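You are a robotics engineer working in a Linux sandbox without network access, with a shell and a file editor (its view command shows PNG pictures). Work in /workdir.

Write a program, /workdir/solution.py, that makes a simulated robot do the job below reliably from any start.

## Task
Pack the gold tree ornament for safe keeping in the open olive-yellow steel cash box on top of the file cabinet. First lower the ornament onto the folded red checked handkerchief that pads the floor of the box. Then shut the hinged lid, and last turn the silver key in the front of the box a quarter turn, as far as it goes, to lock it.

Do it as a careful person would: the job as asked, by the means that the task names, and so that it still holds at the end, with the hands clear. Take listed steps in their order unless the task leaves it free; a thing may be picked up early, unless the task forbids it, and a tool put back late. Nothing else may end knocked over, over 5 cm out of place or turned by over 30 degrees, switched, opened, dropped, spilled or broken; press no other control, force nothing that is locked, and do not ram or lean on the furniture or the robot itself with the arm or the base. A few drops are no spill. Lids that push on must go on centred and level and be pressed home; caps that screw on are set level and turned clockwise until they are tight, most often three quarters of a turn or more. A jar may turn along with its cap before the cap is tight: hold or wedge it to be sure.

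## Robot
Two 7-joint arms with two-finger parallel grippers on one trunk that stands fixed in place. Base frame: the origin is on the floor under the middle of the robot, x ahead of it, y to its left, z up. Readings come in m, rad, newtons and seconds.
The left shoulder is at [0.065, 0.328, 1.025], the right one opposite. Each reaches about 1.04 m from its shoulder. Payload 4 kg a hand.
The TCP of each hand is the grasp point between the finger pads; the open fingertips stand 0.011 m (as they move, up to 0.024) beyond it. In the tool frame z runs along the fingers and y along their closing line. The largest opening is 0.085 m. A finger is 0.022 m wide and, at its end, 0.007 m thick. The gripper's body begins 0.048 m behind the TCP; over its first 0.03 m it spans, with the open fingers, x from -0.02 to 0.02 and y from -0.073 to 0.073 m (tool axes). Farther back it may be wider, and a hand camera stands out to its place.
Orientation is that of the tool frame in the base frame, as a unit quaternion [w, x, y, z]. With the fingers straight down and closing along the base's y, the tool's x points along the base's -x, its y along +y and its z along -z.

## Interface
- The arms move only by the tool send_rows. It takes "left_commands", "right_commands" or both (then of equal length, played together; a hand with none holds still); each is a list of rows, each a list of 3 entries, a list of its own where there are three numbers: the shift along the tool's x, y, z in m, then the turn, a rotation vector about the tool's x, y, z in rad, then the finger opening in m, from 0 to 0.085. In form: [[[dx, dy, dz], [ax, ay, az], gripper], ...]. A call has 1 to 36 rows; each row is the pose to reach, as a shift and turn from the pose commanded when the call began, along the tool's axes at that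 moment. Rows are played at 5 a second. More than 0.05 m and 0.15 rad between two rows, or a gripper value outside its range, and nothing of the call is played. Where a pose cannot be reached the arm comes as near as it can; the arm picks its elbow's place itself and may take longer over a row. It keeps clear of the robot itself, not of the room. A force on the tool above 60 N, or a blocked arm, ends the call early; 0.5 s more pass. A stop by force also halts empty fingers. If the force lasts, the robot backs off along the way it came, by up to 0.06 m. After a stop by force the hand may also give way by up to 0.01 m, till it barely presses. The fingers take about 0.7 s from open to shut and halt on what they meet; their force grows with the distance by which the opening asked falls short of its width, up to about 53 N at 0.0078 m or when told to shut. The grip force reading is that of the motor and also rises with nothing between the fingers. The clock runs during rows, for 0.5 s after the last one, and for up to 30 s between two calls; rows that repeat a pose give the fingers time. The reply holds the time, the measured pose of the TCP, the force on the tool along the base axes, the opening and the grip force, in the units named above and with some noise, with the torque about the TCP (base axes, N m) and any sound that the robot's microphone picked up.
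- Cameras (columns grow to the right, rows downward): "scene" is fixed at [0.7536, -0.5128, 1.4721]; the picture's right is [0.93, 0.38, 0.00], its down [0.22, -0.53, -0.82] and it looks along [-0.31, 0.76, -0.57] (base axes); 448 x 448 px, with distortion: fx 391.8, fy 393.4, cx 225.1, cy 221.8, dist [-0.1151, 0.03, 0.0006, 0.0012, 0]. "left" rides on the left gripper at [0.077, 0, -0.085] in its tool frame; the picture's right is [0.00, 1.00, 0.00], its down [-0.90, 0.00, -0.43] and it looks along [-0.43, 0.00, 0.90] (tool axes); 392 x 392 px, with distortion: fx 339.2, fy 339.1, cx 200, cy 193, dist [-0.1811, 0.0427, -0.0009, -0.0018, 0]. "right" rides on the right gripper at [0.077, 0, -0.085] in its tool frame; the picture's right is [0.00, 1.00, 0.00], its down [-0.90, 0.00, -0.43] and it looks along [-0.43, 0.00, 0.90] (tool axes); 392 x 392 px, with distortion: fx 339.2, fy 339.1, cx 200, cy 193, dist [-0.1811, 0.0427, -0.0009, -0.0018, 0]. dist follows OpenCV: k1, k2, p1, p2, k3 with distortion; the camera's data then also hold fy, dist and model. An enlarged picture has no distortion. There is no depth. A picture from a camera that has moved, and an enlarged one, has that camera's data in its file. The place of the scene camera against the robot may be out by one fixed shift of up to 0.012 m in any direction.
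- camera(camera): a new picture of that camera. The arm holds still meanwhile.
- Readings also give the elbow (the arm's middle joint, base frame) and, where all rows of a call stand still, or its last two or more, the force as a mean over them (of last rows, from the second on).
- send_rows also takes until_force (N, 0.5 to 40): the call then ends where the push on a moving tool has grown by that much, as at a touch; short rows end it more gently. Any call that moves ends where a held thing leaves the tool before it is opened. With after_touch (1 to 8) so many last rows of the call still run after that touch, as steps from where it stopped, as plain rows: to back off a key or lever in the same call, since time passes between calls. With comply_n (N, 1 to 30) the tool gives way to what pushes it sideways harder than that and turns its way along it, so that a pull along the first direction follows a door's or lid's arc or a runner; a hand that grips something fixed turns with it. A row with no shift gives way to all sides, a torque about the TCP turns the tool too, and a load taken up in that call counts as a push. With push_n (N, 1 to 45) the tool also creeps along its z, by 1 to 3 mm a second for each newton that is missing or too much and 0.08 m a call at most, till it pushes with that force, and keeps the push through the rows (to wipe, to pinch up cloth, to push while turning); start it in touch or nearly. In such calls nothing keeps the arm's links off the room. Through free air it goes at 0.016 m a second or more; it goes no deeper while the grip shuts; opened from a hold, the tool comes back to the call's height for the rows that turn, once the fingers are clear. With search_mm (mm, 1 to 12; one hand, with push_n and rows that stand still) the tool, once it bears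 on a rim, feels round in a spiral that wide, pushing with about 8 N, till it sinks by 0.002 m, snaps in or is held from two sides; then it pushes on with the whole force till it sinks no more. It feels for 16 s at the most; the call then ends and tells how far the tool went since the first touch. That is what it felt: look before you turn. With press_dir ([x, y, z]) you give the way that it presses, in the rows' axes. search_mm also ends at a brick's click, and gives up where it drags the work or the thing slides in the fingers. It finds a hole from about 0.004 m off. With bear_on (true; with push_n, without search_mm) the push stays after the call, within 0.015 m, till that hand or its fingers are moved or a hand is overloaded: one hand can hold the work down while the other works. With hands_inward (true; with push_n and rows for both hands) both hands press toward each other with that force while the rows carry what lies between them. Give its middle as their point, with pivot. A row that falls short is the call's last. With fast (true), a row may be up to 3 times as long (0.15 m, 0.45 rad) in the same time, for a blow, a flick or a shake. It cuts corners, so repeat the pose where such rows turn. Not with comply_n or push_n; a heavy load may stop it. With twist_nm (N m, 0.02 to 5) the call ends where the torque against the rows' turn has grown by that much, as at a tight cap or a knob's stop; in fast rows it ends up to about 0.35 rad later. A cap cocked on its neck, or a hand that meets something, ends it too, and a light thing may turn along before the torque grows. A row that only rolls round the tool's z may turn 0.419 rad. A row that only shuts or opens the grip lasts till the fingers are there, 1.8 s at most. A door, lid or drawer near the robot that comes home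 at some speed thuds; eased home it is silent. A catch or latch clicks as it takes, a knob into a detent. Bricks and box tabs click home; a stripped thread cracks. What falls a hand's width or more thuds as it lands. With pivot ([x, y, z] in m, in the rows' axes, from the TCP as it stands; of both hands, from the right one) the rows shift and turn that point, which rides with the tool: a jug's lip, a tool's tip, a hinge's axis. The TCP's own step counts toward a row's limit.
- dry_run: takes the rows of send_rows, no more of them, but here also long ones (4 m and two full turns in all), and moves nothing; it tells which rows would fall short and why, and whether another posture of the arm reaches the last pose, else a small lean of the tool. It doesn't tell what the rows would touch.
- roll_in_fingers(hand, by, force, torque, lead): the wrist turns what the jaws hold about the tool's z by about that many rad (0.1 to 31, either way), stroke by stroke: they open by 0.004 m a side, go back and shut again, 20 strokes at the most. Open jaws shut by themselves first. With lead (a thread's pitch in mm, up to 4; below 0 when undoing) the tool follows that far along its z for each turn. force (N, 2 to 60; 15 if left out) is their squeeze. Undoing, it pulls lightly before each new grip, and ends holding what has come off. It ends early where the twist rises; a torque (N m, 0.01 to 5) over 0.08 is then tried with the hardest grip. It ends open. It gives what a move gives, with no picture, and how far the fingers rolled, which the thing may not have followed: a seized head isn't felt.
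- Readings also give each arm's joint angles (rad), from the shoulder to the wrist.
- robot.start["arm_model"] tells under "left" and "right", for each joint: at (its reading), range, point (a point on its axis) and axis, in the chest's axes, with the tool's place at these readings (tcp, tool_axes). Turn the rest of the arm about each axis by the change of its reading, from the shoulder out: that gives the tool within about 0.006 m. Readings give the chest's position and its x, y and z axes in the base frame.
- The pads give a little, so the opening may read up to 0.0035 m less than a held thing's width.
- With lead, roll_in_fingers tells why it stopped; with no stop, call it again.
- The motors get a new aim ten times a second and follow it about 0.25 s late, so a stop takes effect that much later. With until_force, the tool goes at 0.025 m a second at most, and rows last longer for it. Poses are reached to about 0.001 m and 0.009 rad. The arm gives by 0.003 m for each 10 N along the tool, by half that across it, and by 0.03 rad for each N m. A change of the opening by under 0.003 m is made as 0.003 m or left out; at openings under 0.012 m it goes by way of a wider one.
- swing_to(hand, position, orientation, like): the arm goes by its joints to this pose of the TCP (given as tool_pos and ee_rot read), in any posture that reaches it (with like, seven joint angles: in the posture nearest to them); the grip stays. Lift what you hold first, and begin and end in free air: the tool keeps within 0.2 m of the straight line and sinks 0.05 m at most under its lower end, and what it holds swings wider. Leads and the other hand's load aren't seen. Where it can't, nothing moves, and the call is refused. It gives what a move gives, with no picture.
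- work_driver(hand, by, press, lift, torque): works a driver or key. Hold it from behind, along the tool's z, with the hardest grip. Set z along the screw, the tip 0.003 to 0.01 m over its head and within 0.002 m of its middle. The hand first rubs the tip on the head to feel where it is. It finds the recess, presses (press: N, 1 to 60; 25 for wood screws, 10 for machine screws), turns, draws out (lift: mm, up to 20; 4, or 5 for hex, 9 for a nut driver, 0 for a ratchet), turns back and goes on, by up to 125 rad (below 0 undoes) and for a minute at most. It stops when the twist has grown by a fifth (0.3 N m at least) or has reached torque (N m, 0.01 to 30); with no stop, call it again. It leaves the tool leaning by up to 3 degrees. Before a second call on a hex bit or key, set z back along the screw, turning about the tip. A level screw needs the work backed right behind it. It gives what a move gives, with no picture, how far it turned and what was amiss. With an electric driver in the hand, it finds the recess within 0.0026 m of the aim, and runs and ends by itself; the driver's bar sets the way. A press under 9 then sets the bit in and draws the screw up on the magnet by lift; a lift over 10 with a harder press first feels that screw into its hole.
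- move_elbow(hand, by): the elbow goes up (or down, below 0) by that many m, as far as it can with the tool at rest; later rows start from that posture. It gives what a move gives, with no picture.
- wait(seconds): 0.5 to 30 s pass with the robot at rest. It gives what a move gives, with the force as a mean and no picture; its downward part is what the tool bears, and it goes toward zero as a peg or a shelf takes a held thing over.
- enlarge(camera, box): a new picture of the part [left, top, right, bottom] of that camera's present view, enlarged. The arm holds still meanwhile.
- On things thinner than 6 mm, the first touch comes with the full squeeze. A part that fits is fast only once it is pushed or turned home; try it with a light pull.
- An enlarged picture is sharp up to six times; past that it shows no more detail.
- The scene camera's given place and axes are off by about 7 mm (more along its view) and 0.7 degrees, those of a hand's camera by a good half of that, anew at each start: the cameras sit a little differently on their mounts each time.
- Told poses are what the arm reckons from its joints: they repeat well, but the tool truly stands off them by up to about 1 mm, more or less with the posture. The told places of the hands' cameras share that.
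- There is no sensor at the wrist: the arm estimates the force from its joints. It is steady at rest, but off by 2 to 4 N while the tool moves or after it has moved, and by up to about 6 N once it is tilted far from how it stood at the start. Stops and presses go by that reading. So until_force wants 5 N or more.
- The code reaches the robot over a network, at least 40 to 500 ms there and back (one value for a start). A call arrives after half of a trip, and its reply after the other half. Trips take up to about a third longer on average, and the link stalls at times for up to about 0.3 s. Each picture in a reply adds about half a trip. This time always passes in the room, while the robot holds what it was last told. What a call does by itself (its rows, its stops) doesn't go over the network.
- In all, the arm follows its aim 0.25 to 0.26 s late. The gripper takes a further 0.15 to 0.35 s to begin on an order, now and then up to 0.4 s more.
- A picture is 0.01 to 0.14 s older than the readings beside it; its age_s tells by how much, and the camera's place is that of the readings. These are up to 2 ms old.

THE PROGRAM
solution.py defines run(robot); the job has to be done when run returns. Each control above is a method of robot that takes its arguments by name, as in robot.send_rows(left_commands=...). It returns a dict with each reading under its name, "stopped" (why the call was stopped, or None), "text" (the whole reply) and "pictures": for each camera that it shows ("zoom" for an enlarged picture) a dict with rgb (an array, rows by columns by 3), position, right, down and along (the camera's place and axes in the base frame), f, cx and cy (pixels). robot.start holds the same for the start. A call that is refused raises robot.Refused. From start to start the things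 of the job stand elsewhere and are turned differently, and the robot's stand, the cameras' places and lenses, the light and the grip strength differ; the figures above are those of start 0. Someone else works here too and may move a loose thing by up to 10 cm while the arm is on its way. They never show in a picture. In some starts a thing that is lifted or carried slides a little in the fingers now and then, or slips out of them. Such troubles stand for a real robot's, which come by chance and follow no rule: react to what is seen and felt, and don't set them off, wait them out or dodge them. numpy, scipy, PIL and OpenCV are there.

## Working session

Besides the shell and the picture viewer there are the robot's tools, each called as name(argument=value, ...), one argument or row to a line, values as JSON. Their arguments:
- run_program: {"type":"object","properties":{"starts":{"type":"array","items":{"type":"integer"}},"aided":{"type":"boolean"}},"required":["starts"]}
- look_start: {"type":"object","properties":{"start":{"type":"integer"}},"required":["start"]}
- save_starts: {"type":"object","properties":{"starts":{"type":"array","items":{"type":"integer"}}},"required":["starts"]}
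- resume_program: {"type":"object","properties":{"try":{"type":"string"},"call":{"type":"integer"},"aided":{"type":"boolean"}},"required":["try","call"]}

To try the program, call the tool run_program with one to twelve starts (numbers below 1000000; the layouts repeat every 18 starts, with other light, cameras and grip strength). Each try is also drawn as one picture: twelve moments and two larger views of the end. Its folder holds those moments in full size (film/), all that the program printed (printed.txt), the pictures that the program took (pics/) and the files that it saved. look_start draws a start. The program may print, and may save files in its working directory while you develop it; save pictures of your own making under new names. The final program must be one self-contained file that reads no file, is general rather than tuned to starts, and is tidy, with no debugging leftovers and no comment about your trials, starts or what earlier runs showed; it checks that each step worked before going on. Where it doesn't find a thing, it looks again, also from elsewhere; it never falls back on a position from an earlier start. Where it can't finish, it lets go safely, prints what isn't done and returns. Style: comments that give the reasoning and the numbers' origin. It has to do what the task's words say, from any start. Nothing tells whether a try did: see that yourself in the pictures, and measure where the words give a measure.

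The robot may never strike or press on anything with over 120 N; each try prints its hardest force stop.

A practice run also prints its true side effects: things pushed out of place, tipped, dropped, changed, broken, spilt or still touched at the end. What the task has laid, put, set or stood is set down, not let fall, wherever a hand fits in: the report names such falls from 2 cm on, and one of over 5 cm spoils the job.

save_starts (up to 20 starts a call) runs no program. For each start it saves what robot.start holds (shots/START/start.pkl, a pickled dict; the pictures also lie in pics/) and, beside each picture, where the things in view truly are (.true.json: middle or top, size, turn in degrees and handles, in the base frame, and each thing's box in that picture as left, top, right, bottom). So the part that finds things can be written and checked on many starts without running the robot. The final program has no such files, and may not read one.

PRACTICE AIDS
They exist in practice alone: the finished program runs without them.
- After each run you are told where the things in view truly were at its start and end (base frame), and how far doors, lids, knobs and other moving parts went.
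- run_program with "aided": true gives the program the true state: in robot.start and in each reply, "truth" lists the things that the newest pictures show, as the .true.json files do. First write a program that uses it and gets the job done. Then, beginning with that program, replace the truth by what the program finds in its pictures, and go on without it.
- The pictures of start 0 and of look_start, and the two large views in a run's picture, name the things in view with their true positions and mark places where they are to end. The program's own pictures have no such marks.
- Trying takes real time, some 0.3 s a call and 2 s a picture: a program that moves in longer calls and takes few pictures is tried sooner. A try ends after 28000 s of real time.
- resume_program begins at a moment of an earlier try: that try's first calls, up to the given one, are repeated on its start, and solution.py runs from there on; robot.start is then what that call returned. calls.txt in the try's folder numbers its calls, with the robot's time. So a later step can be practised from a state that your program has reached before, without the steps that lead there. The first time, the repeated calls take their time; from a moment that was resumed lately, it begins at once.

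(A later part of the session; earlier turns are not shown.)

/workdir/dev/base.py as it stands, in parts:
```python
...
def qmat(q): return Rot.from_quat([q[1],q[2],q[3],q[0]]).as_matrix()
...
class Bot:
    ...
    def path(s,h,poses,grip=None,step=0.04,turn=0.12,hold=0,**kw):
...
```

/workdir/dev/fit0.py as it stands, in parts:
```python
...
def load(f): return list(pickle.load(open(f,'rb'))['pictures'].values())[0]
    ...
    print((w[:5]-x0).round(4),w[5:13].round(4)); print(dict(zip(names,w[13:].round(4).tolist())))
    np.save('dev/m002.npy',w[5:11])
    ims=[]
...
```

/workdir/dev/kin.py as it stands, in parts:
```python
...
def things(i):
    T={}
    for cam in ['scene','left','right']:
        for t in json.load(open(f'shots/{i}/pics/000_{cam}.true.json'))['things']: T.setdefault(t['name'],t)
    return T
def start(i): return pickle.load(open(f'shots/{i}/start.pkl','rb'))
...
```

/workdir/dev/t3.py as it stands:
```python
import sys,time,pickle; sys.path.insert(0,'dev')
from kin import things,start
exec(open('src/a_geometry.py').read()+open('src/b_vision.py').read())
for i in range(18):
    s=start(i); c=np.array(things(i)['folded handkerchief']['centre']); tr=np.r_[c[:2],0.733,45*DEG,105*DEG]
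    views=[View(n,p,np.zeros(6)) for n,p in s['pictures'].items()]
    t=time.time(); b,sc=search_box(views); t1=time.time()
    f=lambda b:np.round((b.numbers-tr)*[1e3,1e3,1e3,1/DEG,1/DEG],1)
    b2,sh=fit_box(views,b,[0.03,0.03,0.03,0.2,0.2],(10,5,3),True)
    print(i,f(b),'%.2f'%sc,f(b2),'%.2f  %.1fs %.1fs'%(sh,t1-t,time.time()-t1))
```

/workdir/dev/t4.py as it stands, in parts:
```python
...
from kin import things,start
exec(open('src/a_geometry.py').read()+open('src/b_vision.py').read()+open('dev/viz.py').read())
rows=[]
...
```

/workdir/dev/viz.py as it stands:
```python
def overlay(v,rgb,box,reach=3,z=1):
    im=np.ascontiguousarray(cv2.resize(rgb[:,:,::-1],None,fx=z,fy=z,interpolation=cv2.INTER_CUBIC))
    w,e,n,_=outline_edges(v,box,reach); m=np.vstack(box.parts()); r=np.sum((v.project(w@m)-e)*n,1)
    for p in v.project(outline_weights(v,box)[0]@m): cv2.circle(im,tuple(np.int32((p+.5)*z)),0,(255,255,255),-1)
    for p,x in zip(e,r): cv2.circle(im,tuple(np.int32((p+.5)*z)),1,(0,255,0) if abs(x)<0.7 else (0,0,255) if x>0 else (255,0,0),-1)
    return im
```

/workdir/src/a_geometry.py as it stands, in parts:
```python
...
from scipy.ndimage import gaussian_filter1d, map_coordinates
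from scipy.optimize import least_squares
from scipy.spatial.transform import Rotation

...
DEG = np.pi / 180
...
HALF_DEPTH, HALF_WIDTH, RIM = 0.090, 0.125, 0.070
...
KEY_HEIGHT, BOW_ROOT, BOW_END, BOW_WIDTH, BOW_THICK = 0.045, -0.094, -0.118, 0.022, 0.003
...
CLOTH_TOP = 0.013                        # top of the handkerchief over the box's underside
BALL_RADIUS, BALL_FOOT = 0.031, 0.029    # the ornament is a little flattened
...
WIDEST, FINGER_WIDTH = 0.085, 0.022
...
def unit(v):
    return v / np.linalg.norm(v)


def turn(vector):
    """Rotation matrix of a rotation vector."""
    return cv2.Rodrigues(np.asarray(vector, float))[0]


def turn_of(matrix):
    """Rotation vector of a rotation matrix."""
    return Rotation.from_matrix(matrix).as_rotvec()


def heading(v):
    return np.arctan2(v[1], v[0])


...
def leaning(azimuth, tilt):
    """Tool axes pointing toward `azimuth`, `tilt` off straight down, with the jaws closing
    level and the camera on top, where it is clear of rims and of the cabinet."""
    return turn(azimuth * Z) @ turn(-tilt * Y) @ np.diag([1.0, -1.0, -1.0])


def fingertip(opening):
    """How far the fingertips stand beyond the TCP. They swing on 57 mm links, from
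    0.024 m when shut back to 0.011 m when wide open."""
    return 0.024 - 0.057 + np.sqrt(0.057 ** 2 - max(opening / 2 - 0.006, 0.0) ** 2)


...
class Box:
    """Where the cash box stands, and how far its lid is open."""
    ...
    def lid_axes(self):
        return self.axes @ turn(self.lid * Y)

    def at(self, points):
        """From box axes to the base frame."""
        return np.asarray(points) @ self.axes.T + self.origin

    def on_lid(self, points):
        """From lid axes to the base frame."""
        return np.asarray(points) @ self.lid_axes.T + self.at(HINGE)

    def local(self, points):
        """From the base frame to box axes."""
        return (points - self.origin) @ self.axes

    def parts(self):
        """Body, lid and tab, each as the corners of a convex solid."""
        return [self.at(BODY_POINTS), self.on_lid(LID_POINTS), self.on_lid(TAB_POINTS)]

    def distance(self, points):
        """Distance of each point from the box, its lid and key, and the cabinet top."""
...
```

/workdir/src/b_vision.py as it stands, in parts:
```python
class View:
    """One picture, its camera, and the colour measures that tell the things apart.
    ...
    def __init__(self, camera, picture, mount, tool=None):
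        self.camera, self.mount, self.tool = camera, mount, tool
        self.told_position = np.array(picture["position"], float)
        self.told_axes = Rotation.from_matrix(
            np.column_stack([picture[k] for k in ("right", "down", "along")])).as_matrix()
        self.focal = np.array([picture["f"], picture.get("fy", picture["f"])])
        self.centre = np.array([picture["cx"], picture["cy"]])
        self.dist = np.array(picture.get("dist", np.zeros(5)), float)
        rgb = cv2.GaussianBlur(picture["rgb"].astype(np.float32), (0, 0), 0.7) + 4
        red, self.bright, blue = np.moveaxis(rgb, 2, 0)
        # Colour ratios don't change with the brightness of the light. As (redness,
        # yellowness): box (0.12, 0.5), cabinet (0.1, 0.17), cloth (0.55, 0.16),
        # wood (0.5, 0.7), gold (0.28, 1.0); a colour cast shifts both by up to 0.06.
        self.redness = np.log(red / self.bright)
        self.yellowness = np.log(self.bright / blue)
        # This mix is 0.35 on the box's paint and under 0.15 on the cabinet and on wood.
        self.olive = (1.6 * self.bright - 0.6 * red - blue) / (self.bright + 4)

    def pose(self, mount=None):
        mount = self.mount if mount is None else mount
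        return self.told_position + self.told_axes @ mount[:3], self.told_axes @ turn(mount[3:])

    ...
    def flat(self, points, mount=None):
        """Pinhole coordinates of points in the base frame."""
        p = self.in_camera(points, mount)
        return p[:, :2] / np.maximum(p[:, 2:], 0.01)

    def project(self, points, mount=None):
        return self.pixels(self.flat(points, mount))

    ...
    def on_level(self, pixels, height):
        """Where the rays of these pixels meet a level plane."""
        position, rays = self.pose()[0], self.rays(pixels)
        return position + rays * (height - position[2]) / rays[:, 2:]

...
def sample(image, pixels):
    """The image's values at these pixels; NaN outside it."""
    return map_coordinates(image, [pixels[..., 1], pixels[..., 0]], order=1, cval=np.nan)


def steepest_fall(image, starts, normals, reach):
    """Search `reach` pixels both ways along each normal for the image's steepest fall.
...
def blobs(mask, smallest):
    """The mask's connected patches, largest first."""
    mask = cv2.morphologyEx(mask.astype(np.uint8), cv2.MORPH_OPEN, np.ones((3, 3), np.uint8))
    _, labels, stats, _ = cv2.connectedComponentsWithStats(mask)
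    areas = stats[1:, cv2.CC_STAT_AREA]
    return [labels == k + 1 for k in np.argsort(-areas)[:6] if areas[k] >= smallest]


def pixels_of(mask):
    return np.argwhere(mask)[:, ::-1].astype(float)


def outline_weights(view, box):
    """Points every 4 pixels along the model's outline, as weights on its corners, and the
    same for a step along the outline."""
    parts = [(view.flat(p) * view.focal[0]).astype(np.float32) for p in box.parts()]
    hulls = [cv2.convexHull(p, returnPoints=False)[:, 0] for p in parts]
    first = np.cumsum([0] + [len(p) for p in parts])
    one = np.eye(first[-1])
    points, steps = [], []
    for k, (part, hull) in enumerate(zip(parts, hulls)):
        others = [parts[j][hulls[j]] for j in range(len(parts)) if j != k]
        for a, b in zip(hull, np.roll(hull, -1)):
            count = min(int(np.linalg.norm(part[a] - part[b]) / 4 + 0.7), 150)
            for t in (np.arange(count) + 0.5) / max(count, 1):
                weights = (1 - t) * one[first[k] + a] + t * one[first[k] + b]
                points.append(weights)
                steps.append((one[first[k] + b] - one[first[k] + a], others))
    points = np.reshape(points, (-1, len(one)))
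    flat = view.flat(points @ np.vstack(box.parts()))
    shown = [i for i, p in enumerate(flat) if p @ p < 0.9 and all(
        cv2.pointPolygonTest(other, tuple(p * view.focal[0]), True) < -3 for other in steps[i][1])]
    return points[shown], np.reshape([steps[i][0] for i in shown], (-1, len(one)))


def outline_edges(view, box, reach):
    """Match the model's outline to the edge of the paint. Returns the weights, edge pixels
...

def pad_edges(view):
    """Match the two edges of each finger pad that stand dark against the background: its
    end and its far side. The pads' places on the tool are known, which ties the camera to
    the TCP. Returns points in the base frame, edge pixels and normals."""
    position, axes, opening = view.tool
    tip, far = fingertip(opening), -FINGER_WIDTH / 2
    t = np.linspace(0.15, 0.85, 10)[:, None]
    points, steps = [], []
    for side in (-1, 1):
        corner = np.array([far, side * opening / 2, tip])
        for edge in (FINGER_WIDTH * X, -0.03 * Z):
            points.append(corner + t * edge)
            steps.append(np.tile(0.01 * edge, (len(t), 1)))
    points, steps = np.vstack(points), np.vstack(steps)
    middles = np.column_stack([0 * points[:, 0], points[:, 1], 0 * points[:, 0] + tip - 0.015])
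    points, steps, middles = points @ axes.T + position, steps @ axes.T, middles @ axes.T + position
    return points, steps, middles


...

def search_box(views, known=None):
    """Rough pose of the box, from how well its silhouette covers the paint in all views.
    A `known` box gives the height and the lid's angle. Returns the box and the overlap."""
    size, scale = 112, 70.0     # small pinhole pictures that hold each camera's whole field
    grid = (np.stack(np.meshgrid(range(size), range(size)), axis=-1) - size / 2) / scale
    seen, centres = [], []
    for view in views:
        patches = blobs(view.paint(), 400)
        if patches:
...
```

View /workdir/dev/m.png

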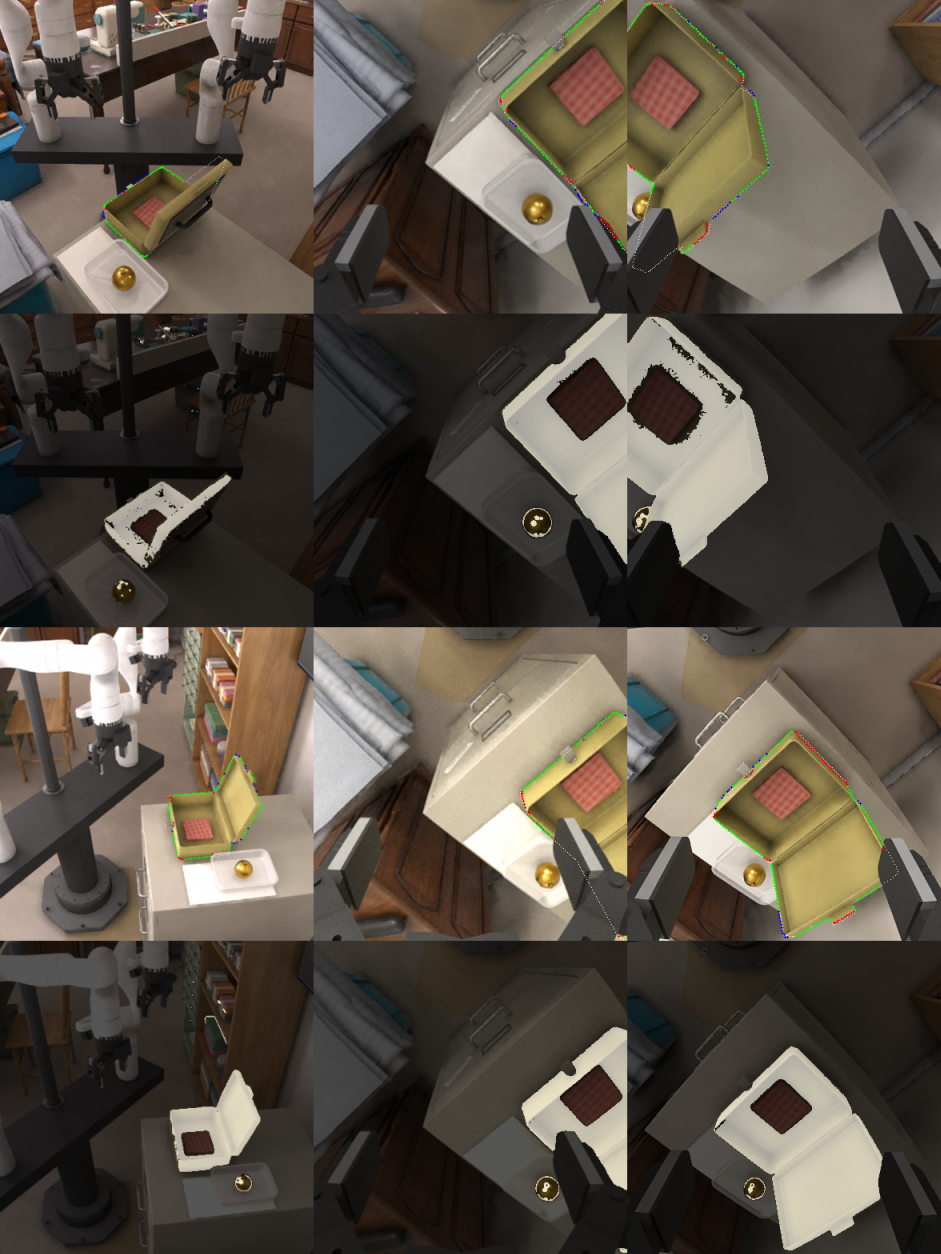

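```bash
cd /workdir; python3 - <<'E'
s=open('src/b_vision.py').read()
a=s.index('def pad_edges'); b=s.index('def search_box')
s=s[:a]+'''def pad_edges(view, reach):
    """Match the end and the far side of each finger pad, which stand dark against the
    background. Their places on the tool are known, so they tie the camera to the TCP.
    Returns points in the base frame, edge pixels and normals."""
    position, axes, opening = view.tool
    t = np.linspace(0.15, 0.85, 8)[:, None]
    points, steps, inward = [], [], []
    for side in (-1, 1):
        corner = np.array([-FINGER_WIDTH / 2, side * opening / 2, fingertip(opening)])
        for edge, other in ((FINGER_WIDTH * X, -Z), (-0.03 * Z, X)):
            points += list(corner + t * edge)
            steps += [0.01 * edge] * len(t)
            inward += [0.001 * other] * len(t)
    points = np.array(points) @ axes.T + position
    starts = view.project(points)
    along, inward = (view.project(points + np.array(d) @ axes.T) - starts for d in (steps, inward))
    normals = along[:, ::-1] * [1, -1] / np.linalg.norm(along, axis=1, keepdims=True)
    normals *= -np.sign(np.sum(normals * inward, axis=1, keepdims=True))
    edges, found = steepest_fall(-view.bright, starts, normals, reach)
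    inside, outside = (sample(view.bright, edges + k * normals) for k in (-3, 3))
    found &= (inside < 90) & (outside > 1.5 * inside)
    return points[found], edges[found], normals[found]


def fit_box(views, box, spread, reaches, free_mounts=False, pads=False):
    """Fit the box to its outline in the views. `spread` is how far each of its numbers may
    be off. With `free_mounts` the cameras' mounts are fitted too, with `pads` also to the
    fingers. Returns the box and each view's share of outline within 1.5 pixels of an edge."""
    mounts = {v.camera: v.mount for v in views} if free_mounts else {}
    slot = {name: slice(5 + 6 * i, 11 + 6 * i) for i, name in enumerate(mounts)}
    expected = np.concatenate([box.numbers, np.zeros(6 * len(mounts))])
    # By the data sheet the scene camera is off by about 10 mm and 0.7 degrees, and a
    # hand's camera by 4 mm and 0.4 degrees.
    spreads = np.concatenate([spread] + [
        np.repeat([0.010, 0.7 * DEG] if name == "scene" else [0.004, 0.4 * DEG], 3)
        for name in mounts])
    state = np.concatenate([box.numbers, *mounts.values()])

    def miss(state, view, points, edges, normals):
        mount = state[slot[view.camera]] if mounts else None
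        return np.sum((view.project(points, mount) - edges) * normals, axis=1)

    def misses(state):
        model = np.vstack(Box(*state[:5]).parts())
        return ([miss(state, v, m[0] @ model, m[1], m[2]) for v, m in zip(views, outlines)]
                + [miss(state, v, *m) for v, m in fingers])

    for reach in reaches:
        outlines = [outline_edges(v, Box(*state[:5]), reach) for v in views]
        fingers = [(v, pad_edges(v, 2 * reach)) for v in views if pads and v.tool]
        for _ in range(4):
            # Gauss-Newton steps that play down stray edges. Neighbouring edge points err
            # together, so each one counts as if it were good to 2 pixels only.
            now = np.concatenate(misses(state))
            slopes = np.column_stack([(np.concatenate(misses(state + 1e-3 * d)) - now) / 1e-3
                                      for d in np.diag(spreads)])
            weighted = slopes.T / (1 + (now / (reach / 4)) ** 2) / 2.0 ** 2
            state = state - spreads * np.linalg.solve(
                weighted @ slopes + np.eye(len(state)),
                weighted @ now + (state - expected) / spreads)
        for name, mount in mounts.items():
            mount[:] = state[slot[name]]
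    shares = [np.sum(np.abs(miss) < 1.5) / max(outline[3], 60)
              for miss, outline in zip(misses(state), outlines)]
    return Box(*state[:5]), shares


'''+s[b:]
s+='''def find_ornament(view, box):
    """The ornament's middle, from the cone of rays that graze it, or None."""
    gold = (view.yellowness > 0.75) & (view.yellowness - view.redness > 0.55) & (view.redness > 0.1)
    gold = cv2.morphologyEx(gold.astype(np.uint8), cv2.MORPH_CLOSE, np.ones((5, 5), np.uint8))
    position = view.pose()[0]
    angles = np.arange(0, 360, 4) * DEG
    outward = np.column_stack([np.cos(angles), np.sin(angles)])
    for patch in blobs(gold, 80):
        centre, radius = cv2.minEnclosingCircle(pixels_of(patch).astype(np.float32))
        starts = centre + radius * outward
        for reach in (3 + int(radius / 8), 3):
            edges, found = steepest_fall(view.yellowness, starts, outward, reach)
            inside, outside = (sample(view.yellowness, edges + k * outward) for k in (-3, 3))
            found &= (inside > 0.65) & (inside - outside > 0.15)
            if found.sum() < 25:
                break
            # Rays that graze a ball all have the same product with its direction.
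            rays, weights = view.rays(edges[found]), np.ones(found.sum())
            for _ in range(8):
                axis = np.linalg.lstsq(rays * weights[:, None], weights, rcond=None)[0]
                cone = np.arccos(min(1 / np.linalg.norm(axis), 0.99999))
                off = (np.arccos(np.minimum(rays @ unit(axis), 1)) - cone) * view.focal[0]
                weights = 1 / np.sqrt(1 + (off / (0.5 + radius / 80)) ** 2)
            axis = unit(axis)
            around = view.rays(starts)
            around -= np.outer(around @ axis, axis)
            around /= np.linalg.norm(around, axis=1, keepdims=True)
            starts = view.project(position + np.cos(cone) * axis + np.sin(cone) * around)
        else:
            # Seen from the side, the flattened ornament looks a little smaller.
            upright = np.hypot(BALL_RADIUS * axis[2], BALL_FOOT * np.hypot(*axis[:2]))
            middle = position + axis * (BALL_RADIUS + upright) / 2 / np.sin(cone)
            is_round = np.sum(np.abs(off) < 1 + radius / 30) >= 30
            slack = 0.1 * np.linalg.norm(middle - position)   # range by size is the weak part
            if is_round and -slack < middle[2] - box.z - BALL_FOOT < 0.13 + slack:
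                return middle
    return None


def find_cloth(view, box):
    """The middle of the handkerchief's top in box axes, or None unless all of it shows."""
    red = (view.redness > 0.33) & (view.redness - view.yellowness > 0.12)
    for patch in blobs(red, 200):
        points = box.local(view.on_level(pixels_of(patch), box.z + CLOTH_TOP))
        middle, sides, _ = cv2.minAreaRect(points[:, :2].astype(np.float32))
        if abs(middle[0]) < HALF_DEPTH and abs(middle[1]) < HALF_WIDTH and min(sides) > 0.085:
            return np.array([*middle, CLOTH_TOP])
    return None


'''
s=s.replace('''    parts = [(view.flat(p) * view.focal[0]).astype(np.float32) for p in box.parts()]''','''    parts = [(view.flat(p) * view.focal[0]).astype(np.float32) for p in box.parts()]''')
open('src/b_vision.py','w').write(s)
s=open('src/a_geometry.py').read().replace('from scipy.optimize import least_squares\n','')
open('src/a_geometry.py','w').write(s)
E
python3 dev/t3.py | cut -c1-100 2>&1 | tail -3; sed -i "s/f(b2),'%.2f  %.1fs %.1fs'%(sh,t1-t,time.time()-t1))/f(b2),np.round(sh,2),[None if (o:=find_ornament(v,b2)) is None else np.round((o-things(i)['tree ornament']['centre'])*1e3).astype(int).tolist() for v in views])/; s/print(i,f(b),'%.2f'%sc,/print(i,/" dev/t3.py; python3 dev/t3.py; python3 -c "
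import sys; sys.path.insert(0,'dev')
from kin import *
for i in range(0,18,4):
    s=start(i)
    for h in ['left','right']:
        p=s['pictures'][h]; R=qmat(s[h+'_ee_rot']); print(i,((p['position']-s[h+'_tool_pos'])@R).round(4),(p['along']@R).round(3),p['f'],p['cx'],p['cy'],p['dist'][:2])
"
```

```text
0 [ 4.3 -0.4  1.  -0.1  0.7] [0.83 0.92 0.84] [[15, 77, -88], [69, 22, -56], [76, -27, -66]]
1 [-3.  -1.9 -0.4 -0.   0.9] [0.77 0.89 0.83] [[-28, 95, -108], [35, 18, -49], [57, -19, -65]]
2 [ 1.2 -0.5  4.4  0.2  0.6] [0.9  0.79 0.64] [[-35, -12, -73], [39, 14, -53], None]
3 [ 2.9 -1.4 -5.1  0.1  0.4] [0.8  0.63 0.86] [[-23, 26, -68], [32, 11, -33], [88, -25, -78]]
4 [ 1.3  2.1  3.3 -0.2  0.6] [0.88 0.8  0.75] [[-2, 55, -84], [77, 25, -68], [11, -8, -6]]
5 [ 2.6 -4.3 -2.2  0.   0.4] [0.82 0.84 0.64] [[-22, 31, -78], [37, 5, -44], [42, -30, -52]]
6 [ 1.2 -1.9 -1.5  0.   0.6] [0.98 0.8  0.62] [[-16, 38, -106], [63, 17, -79], [42, -18, -47]]
7 [ 4.5  2.1 -3.6 -0.3  0.5] [0.86 0.88 0.92] [[9, 64, -80], [95, 29, -70], [88, -15, -68]]
8 [ 2.  -2.3 -3.3 -0.1 -0.2] [0.99 0.91 0.72] [None, [90, 26, -90], None]
9 [ 0.9 -2.5 -4.7 -0.1  1.8] [0.84 0.86 0.76] [[5, 54, -103], None, [49, -17, -57]]
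10 [ 2.8  0.6 -4.2  0.   0.6] [0.95 0.92 0.97] [[-13, 34, -51], [80, 23, -63], [71, -17, -62]]
11 [ 3.7  2.9 -3.3  0.1  0. ] [0.96 0.93 0.96] [None, [71, 23, -57], [69, -11, -58]]
12 [ 4.8 -0.7 -1.4  0.2  1.2] [0.9  0.83 0.9 ] [[-7, 25, -85], [76, 21, -60], [55, -18, -45]]
13 [-0.  -1.4 -3.1 -0.2  0.6] [0.85 0.7  0.92] [[-4, 52, -114], [62, 27, -57], [61, -20, -48]]
14 [ 3.5 -2.1 -5.9 -0.5  0.8] [0.82 0.51 0.91] [[-26, 88, -135], [60, 20, -65], [57, -13, -61]]
15 [ 2.4 -3.4 -0.1 -0.3  0.3] [0.72 0.83 0.92] [[-36, 67, -82], [62, 16, -61], [50, -29, -48]]
16 [ 3.  -4.  -4.1 -0.2  0.5] [0.88 0.65 0.6 ] [[-11, 26, -46], [41, 9, -48], [6, -13, -8]]
17 [  0.9  -2.5 -10.1   0.1   0.9] [1.03 0.8  0.75] [[-30, -15, -96], [34, 15, -45], [74, -30, -90]]
0 [ 0.0757 -0.0009 -0.0842] [-0.429  0.001  0.903] 339.2 200.0 193.0 [-0.1811  0.0427]
0 [ 0.0762 -0.0003 -0.0838] [-0.429  0.001  0.903] 339.2 200.0 193.0 [-0.1811  0.0427]
4 [ 0.0761 -0.0007 -0.0841] [-0.431 -0.     0.902] 339.2 200.0 193.0 [-0.1811  0.0427]
4 [ 0.0765 -0.0007 -0.0837] [-0.431  0.     0.902] 339.2 200.0 193.0 [-0.1811  0.0427]
8 [ 0.0761 -0.0008 -0.0846] [-0.429  0.     0.903] 339.2 200.0 193.0 [-0.1811  0.0427]
8 [ 0.0763 -0.0007 -0.0839] [-0.429  0.001  0.903] 339.2 200.0 193.0 [-0.1811  0.0427]
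12 [ 0.076  -0.0008 -0.0841] [-0.432  0.001  0.902] 339.2 200.0 193.0 [-0.1811  0.0427]
12 [ 0.0764 -0.0005 -0.0839] [-0.432  0.001  0.902] 339.2 200.0 193.0 [-0.1811  0.0427]
16 [ 0.0764 -0.0009 -0.0844] [-0.431 -0.     0.902] 339.2 200.0 193.0 [-0.1811  0.0427]
16 [ 0.0762 -0.0003 -0.0838] [-0.431  0.     0.902] 339.2 200.0 193.0 [-0.1811  0.0427]Traceback (most recent call last):
  File "/workdir/dev/t3.py", line 10, in <module>
    print(i,f(b),'%.2f'%sc,f(b2),'%.2f  %.1fs %.1fs'%(sh,t1-t,time.time()-t1))
                                 ~~~~~~~~~~~~~~~~~~~^~~~~~~~~~~~~~~~~~~~~~~~~
TypeError: must be real number, not list
```

```bash
cd /workdir; cat > dev/t5.py <<'E'
import sys,time,pickle; sys.path.insert(0,'dev')
from kin import things,start
exec(open('src/a_geometry.py').read()+open('src/b_vision.py').read()+open('dev/viz.py').read())
ims=[]
L=lambda f:list(pickle.load(open(f,'rb'))['pictures'].values())[0]
for pic,m,c in [(L('runs/002_start0/11_sz.pkl'),np.zeros(6),[0.819,0.112,0.77]),(L('runs/002_start0/08_f.pkl'),np.load('dev/m002.npy'),[0.819,0.112,0.77]),(start(5)['pictures']['right'],np.zeros(6),[0.67,0.034,0.77])]:
    v=View('x',pic,m); c=np.array(c); d=unit(c-v.pose()[0]); a=unit(np.cross(d,Z)); b=np.cross(d,a)
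    q=v.project(c+0.031*np.array([np.cos(t)*a+np.sin(t)*b for t in np.arange(0,6.28,0.1)]))
    x,y=q.mean(0).astype(int); r=45 if len(ims)<2 else 30
    for img in [pic['rgb'][:,:,::-1],np.uint8(np.clip(v.yellowness*150,0,255))[...,None].repeat(3,2)]:
        im=np.pad(img,((60,60),(60,60),(0,0)))[y-r+60:y+r+60,x-r+60:x+r+60]; z=300/(2*r)
        im=cv2.resize(im,(300,300),interpolation=cv2.INTER_CUBIC)
        for p in q: cv2.circle(im,tuple(np.int32((p-[x-r,y-r]+.5)*z)),1,(0,0,255),-1)
        ims.append(im)
cv2.imwrite('dev/m.png',np.vstack([np.hstack(ims[::2]),np.hstack(ims[1::2])]))
E
python3 dev/t5.py
```

```text
(no output)
```

View /workdir/dev/m.png

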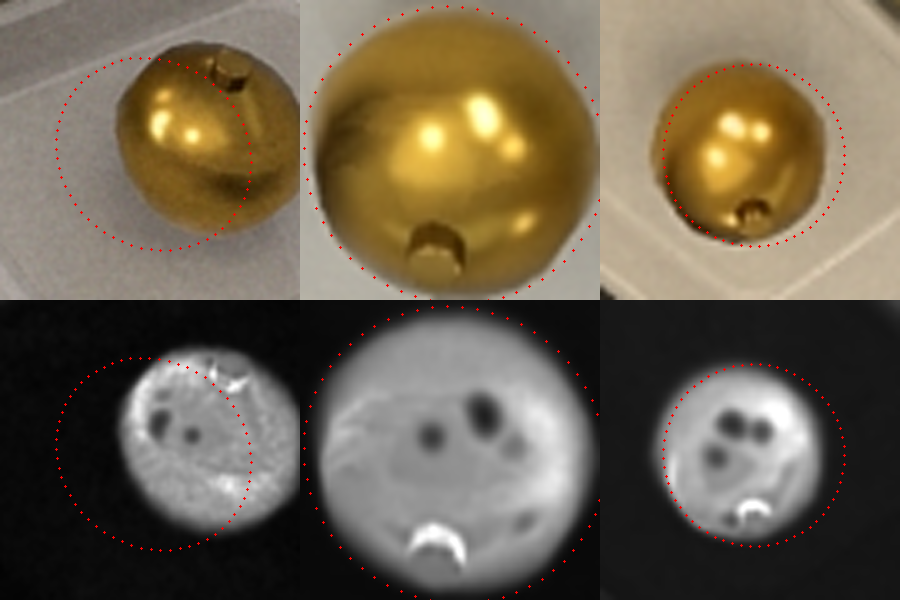

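```bash
cd /workdir; python3 - <<'E'
s=open('src/b_vision.py').read()
s=s.replace("red, self.bright, blue = np.moveaxis(rgb, 2, 0)","red, self.bright, self.blue = np.moveaxis(rgb, 2, 0)").replace("self.bright / blue","self.bright / self.blue").replace("0.6 * red - blue","0.6 * red - self.blue")
s=s.replace("""            edges, found = steepest_fall(view.yellowness, starts, outward, reach)
""","""            # Gold reflects hardly any blue, whatever it mirrors, so blue shows its edge best.
            edges, found = steepest_fall(-view.blue, starts, outward, reach)
""")
open('src/b_vision.py','w').write(s)
E
cat > src/c_arm.py <<'E'
def gripper_spheres(opening):
    """Spheres (x, y, z, radius in tool axes) that cover the gripper and the wrist."""
    tip, half = fingertip(opening), opening / 2
    spheres = [(0, y, -0.068, 0.02) for y in (-0.025, 0, 0.025)]                # palm
    spheres += [(0, 0, z, 0.045) for z in np.arange(-0.115, -0.32, -0.025)]     # wrist
    spheres += [(-0.046, 0, z, 0.021) for z in (-0.092, -0.115)]                # side block
    spheres += [(0.082, 0, -0.097, 0.024), (0.055, 0, -0.11, 0.012)]            # hand camera
    spheres += [(0.056, y, -0.147, 0.026) for y in (-0.028, 0, 0.028)]          # its housing
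    joint, knuckle = np.array([half + 0.014, tip - 0.047]), np.array([0.06, tip - 0.082])
    for x in (-0.007, 0.007):
        for side in (-1, 1):
            spheres += [(x, side * (half + 0.004), tip - back, 0.0045)
                        for back in np.arange(0.004, 0.04, 0.007)]              # pads
            for t in np.linspace(0, 1, 4):                                      # their links
                y, z = joint + t * (knuckle - joint)
                spheres.append((x, side * y, z, 0.012))
    return np.array(spheres)


def between(start, end, shift, angle):
    """Poses from `start` (left out) to `end`, at most `shift` and `angle` apart."""
    (p0, axes0), (p1, axes1) = start, end
    vector = turn_of(axes0.T @ axes1)
    count = int(max(np.linalg.norm(p1 - p0) / shift, np.linalg.norm(vector) / angle)) + 1
    return [(p0 + (p1 - p0) * t, axes0 @ turn(vector * t))
            for t in np.arange(1, count + 1) / count]


def filled(poses, shift, angle):
    """The first pose, and on through the others in even steps."""
    return [poses[0]] + [pose for start, end in zip(poses, poses[1:])
                         for pose in between(start, end, shift, angle)]


def shifted(pose, by):
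    return pose[0] + by, pose[1]


def drawn_back(pose, by):
    """The pose moved back along the tool's own axis."""
    return shifted(pose, -by * pose[1][:, 2])


def room(box, poses, opening):
    """The least gap between the gripper and the box or the cabinet top at these poses."""
    spheres = gripper_spheres(opening)
    centres = np.vstack([spheres[:, :3] @ axes.T + p for p, axes in poses])
    return np.min(box.distance(centres) - np.tile(spheres[:, 3], len(poses)))


class Arm:
    """One arm: a model of its joints to plan with, and its moves."""

    def __init__(self, robot, hand, readings):
        self.robot, self.hand, self.readings = robot, hand, readings
        model = robot.start["arm_model"][hand]
        chest, chest_axes = np.array(readings["chest position"]), np.array(readings["chest axes"])
        self.model_angles, self.limits = np.array(model["at"]), np.array(model["range"])
        self.joint_points = np.array(model["point"]) @ chest_axes + chest
        self.joint_axes = np.array([unit(a) for a in np.array(model["axis"]) @ chest_axes])
        self.model_tcp = np.array(model["tcp"]) @ chest_axes + chest
        self.model_axes = Rotation.from_matrix((model["tool_axes"] @ chest_axes).T).as_matrix()
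        self.shoulder = self.joint_points[1]
        self.opening = WIDEST
        self.aim = self.pose        # the pose last commanded
        self.heard = ""             # the replies since this was last cleared

    def reading(self, name):
        return self.readings[f"{self.hand}_{name}"]

    @property
    def pose(self):
        w, x, y, z = self.reading("ee_rot")
        return np.array(self.reading("tool_pos")), Rotation.from_quat([x, y, z, w]).as_matrix()

    @property
    def width(self):
        return self.reading("grip_width")

    def forward(self, angles):
        """The tool's pose, and each joint's point and axis, at these joint angles."""
        rotation, shift, points, axes = np.eye(3), np.zeros(3), [], []
        for point, axis, angle in zip(self.joint_points, self.joint_axes,
                                      angles - self.model_angles):
            points.append(rotation @ point + shift)
            axes.append(rotation @ axis)
            rotation = rotation @ turn(axis * angle)
            shift = points[-1] - rotation @ point
        tool = rotation @ self.model_tcp + shift, rotation @ self.model_axes
        return tool, np.array(points), np.array(axes)

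    def slack(self, angles):
        return np.minimum(angles - self.limits[:, 0], self.limits[:, 1] - angles)

    def solve(self, pose, angles=None):
        """Joint angles for a pose, or None. Without `angles` to start from, the posture is
        the plain one: facing the target with the elbow up, over everything on the cabinet."""
        if angles is None:
            facing = heading(drawn_back(pose, 0.15)[0] - self.shoulder)
            angles = np.array([facing * self.joint_axes[0, 2], 0.6, 0, 1.4, 0, 0.7, 0])
        for _ in range(40):
            (position, axes), points, joint_axes = self.forward(angles)
            error = np.concatenate([pose[0] - position, 0.3 * turn_of(pose[1] @ axes.T)])
            if np.linalg.norm(error) < 0.001:
                return angles
            # Damped least squares, in which joints near their ends move least.
            slopes = np.vstack([np.cross(joint_axes, position - points).T, 0.3 * joint_axes.T])
            eager = slopes * np.clip(self.slack(angles) / 0.5, 0.05, 1)
            change = eager.T @ np.linalg.solve(eager @ slopes.T + 2e-4 * np.eye(6), error)
            angles = np.clip(angles + change * min(1, 0.3 / np.abs(change).max()), *self.limits.T)
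        return None

    def margin(self, poses):
        """How near any joint comes to its end along these poses; below 0 if out of reach."""
        angles, least = None, np.inf
        for pose in poses:
            angles = self.solve(pose, angles)
            if angles is None:
                return -1.0
            least = min(least, self.slack(angles).min())
        return least

    def rows(self, origin, poses):
        position, axes = origin
        return {f"{self.hand}_commands": [
            [((p - position) @ axes).tolist(), turn_of(axes.T @ a).tolist(), float(self.opening)]
            for p, a in poses]}

    def can_follow(self, poses):
        """Ask the robot whether it reaches these poses, in turn, from where it is."""
        try:
            return "short" not in self.robot.dry_run(**self.rows(self.pose, poses))["text"]
        except self.robot.Refused:
            return False

    def note(self, reply):
        self.readings.update(reply)
        self.heard += reply["text"]

    def move(self, poses, speed=0.2, spin=0.6, touching=False, **stops):
        """Go through the poses at `speed` (m/s) and `spin` (rad/s); rows play 5 a second.
        Rows count from the pose last commanded. In free air the measured pose stands for
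        that, which keeps errors from adding up; while `touching` it would add the arm's
        give each time. Returns why the move stopped early, or None."""
        origin = self.aim if touching else self.pose
        way = filled([origin, *poses], speed / 5, spin / 5)[1:] + [poses[-1]]
        for first in range(0, len(way), 36):
            part = way[first:first + 36]
            reply = self.robot.send_rows(**self.rows(origin, part), **stops)
            self.note(reply)
            stopped = reply["stopped"] or ("out of reach" if "out of reach" in reply["text"] else None)
            origin = self.aim = self.pose if stopped else part[-1]
            if stopped:
                return stopped
        return None

    def grip(self, opening):
        """Set the fingers, with the tool still. The rows give them 1.2 s, enough to arrive."""
        self.opening = opening
        self.note(self.robot.send_rows(**self.rows(self.aim, [self.aim] * 6)))

    def swing(self, pose):
        """Go to the pose by the joints, into the plain posture. Returns whether it did."""
        angles = self.solve(pose)
        if angles is None:
            return False
        x, y, z, w = Rotation.from_matrix(pose[1]).as_quat().tolist()
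        try:
            self.note(self.robot.swing_to(hand=self.hand, position=pose[0].tolist(),
                                          orientation=[w, x, y, z], like=angles.tolist()))
        except self.robot.Refused:
            return False
        self.aim = self.pose
        return np.linalg.norm(self.aim[0] - pose[0]) < 0.02


E
cat > dev/t6.py <<'E'
import sys,time,pickle; sys.path.insert(0,'dev')
from kin import things,start
exec(open('src/a_geometry.py').read()+open('src/b_vision.py').read()+open('src/c_arm.py').read())
class Rb: pass
def keypose(box,roll,tilt,w):
    A=turn(-roll*box.axes[:,0])@leaning(box.yaw,tilt)
    return box.at([-0.108,0,KEY_HEIGHT])-A[:,2]*0.016,A
def lidpose(box,az,tilt):
    A=leaning(box.yaw,tilt); e=box.lid_axes[:,0]
    G=box.on_lid([-0.183-0.008*abs(A[:,2]@e)-0.011*abs(A[:,0]@e),0,0.021])
    return G-A[:,2]*0.012,A
for i in [5,9,2,6,16,0,11,7]:
    r=Rb(); r.start=start(i); c=things(i)['folded handkerchief']['centre']; box=Box(c[0],c[1],0.733,45*DEG,0)
    for h in ['left','right']:
        a=Arm(r,h,dict(r.start)); o=[]; t=time.time()
        for tilt in [25,30,35,40,50]:
            P=[keypose(box,x*DEG,tilt*DEG,0) for x in [0,15,30,45,20,0,-20,-45,0]]
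            o.append('%d: %.2f/%2.0f'%(tilt,a.margin(P),1000*room(box,P,0.035)))
        o.append('  lid')
        for t0,t1 in [(45,45),(60,30),(40,25)]:
            Bx=[replace(box,lid=x*DEG) for x in np.linspace(105,0,8)]
            P=[lidpose(b,0,x*DEG) for b,x in zip(Bx,np.linspace(t0,t1,8))]
            o.append('%.2f/%2.0f'%(a.margin(P),1000*min(room(b,[p],0.065) for b,p in zip(Bx,P))))
        print(i,h[0],' '.join(o),'%.1f'%(time.time()-t))
E
python3 dev/t6.py
```

```text
5 l 25: 0.04/-0 30: 0.11/ 1 35: 0.18/ 1 40: 0.26/ 2 50: 0.40/ 2   lid 0.74/ 5 0.64/ 4 0.69/ 5 0.1
5 r 25: 0.30/-0 30: 0.22/ 1 35: 0.14/ 1 40: 0.06/ 2 50: -1.00/ 2   lid 0.01/ 5 0.25/ 4 0.34/ 5 0.1
9 l 25: 0.10/-0 30: 0.13/ 1 35: 0.16/ 1 40: 0.20/ 2 50: 0.28/ 2   lid 0.92/ 5 0.82/ 4 0.85/ 5 0.1
9 r 25: 0.35/-0 30: 0.26/ 1 35: 0.18/ 1 40: 0.11/ 2 50: -1.00/ 2   lid 0.06/ 5 0.30/ 4 0.39/ 5 0.1
2 l 25: 0.01/-0 30: 0.08/ 1 35: 0.15/ 1 40: 0.23/ 2 50: 0.40/ 2   lid 0.75/ 5 0.64/ 4 0.68/ 5 0.1
2 r 25: 0.36/-0 30: 0.28/ 1 35: 0.20/ 1 40: 0.12/ 2 50: 0.00/ 2   lid 0.07/ 5 0.31/ 4 0.40/ 5 0.1
6 l 25: -1.00/-0 30: 0.02/ 1 35: 0.09/ 1 40: 0.16/ 2 50: 0.32/ 2   lid 0.70/ 5 0.65/ 4 0.65/ 5 0.1
6 r 25: 0.49/-0 30: 0.40/ 1 35: 0.32/ 1 40: 0.25/ 2 50: 0.13/ 2   lid 0.20/ 5 0.44/ 4 0.53/ 5 0.1
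16 l 25: 0.13/-0 30: 0.17/ 1 35: 0.21/ 1 40: 0.25/ 2 50: 0.34/ 2   lid 0.89/ 5 0.83/ 4 0.83/ 5 0.1
16 r 25: 0.43/-0 30: 0.35/ 1 35: 0.27/ 1 40: 0.19/ 2 50: 0.07/ 2   lid 0.15/ 5 0.38/ 4 0.47/ 5 0.1
0 l 25: 0.10/-0 30: 0.12/ 1 35: 0.16/ 1 40: 0.21/ 2 50: 0.34/ 2   lid 0.79/ 5 0.80/ 4 0.81/ 5 0.1
0 r 25: 0.85/-0 30: 0.75/ 1 35: 0.66/ 1 40: 0.58/ 2 50: 0.45/ 2   lid 0.53/ 5 0.78/ 4 0.32/ 5 0.1
11 l 25: -1.00/-0 30: -1.00/ 1 35: 0.16/ 1 40: 0.29/ 2 50: 0.47/ 2   lid 0.97/ 5 1.00/ 4 1.03/ 5 0.1
11 r 25: 0.91/-0 30: 0.88/ 1 35: 0.83/ 1 40: 0.77/ 2 50: 0.66/ 2   lid -1.00/ 5 0.62/ 4 -1.00/ 5 0.1
7 l 25: 0.19/-0 30: 0.18/ 1 35: 0.19/ 1 40: 0.22/ 2 50: 0.31/ 2   lid 0.78/ 5 0.84/ 4 0.87/ 5 0.1
7 r 25: 0.90/-0 30: 0.88/ 1 35: 0.84/ 1 40: 0.79/ 2 50: 0.77/ 2   lid -1.00/ 5 0.10/ 4 -1.00/ 5 0.1
```

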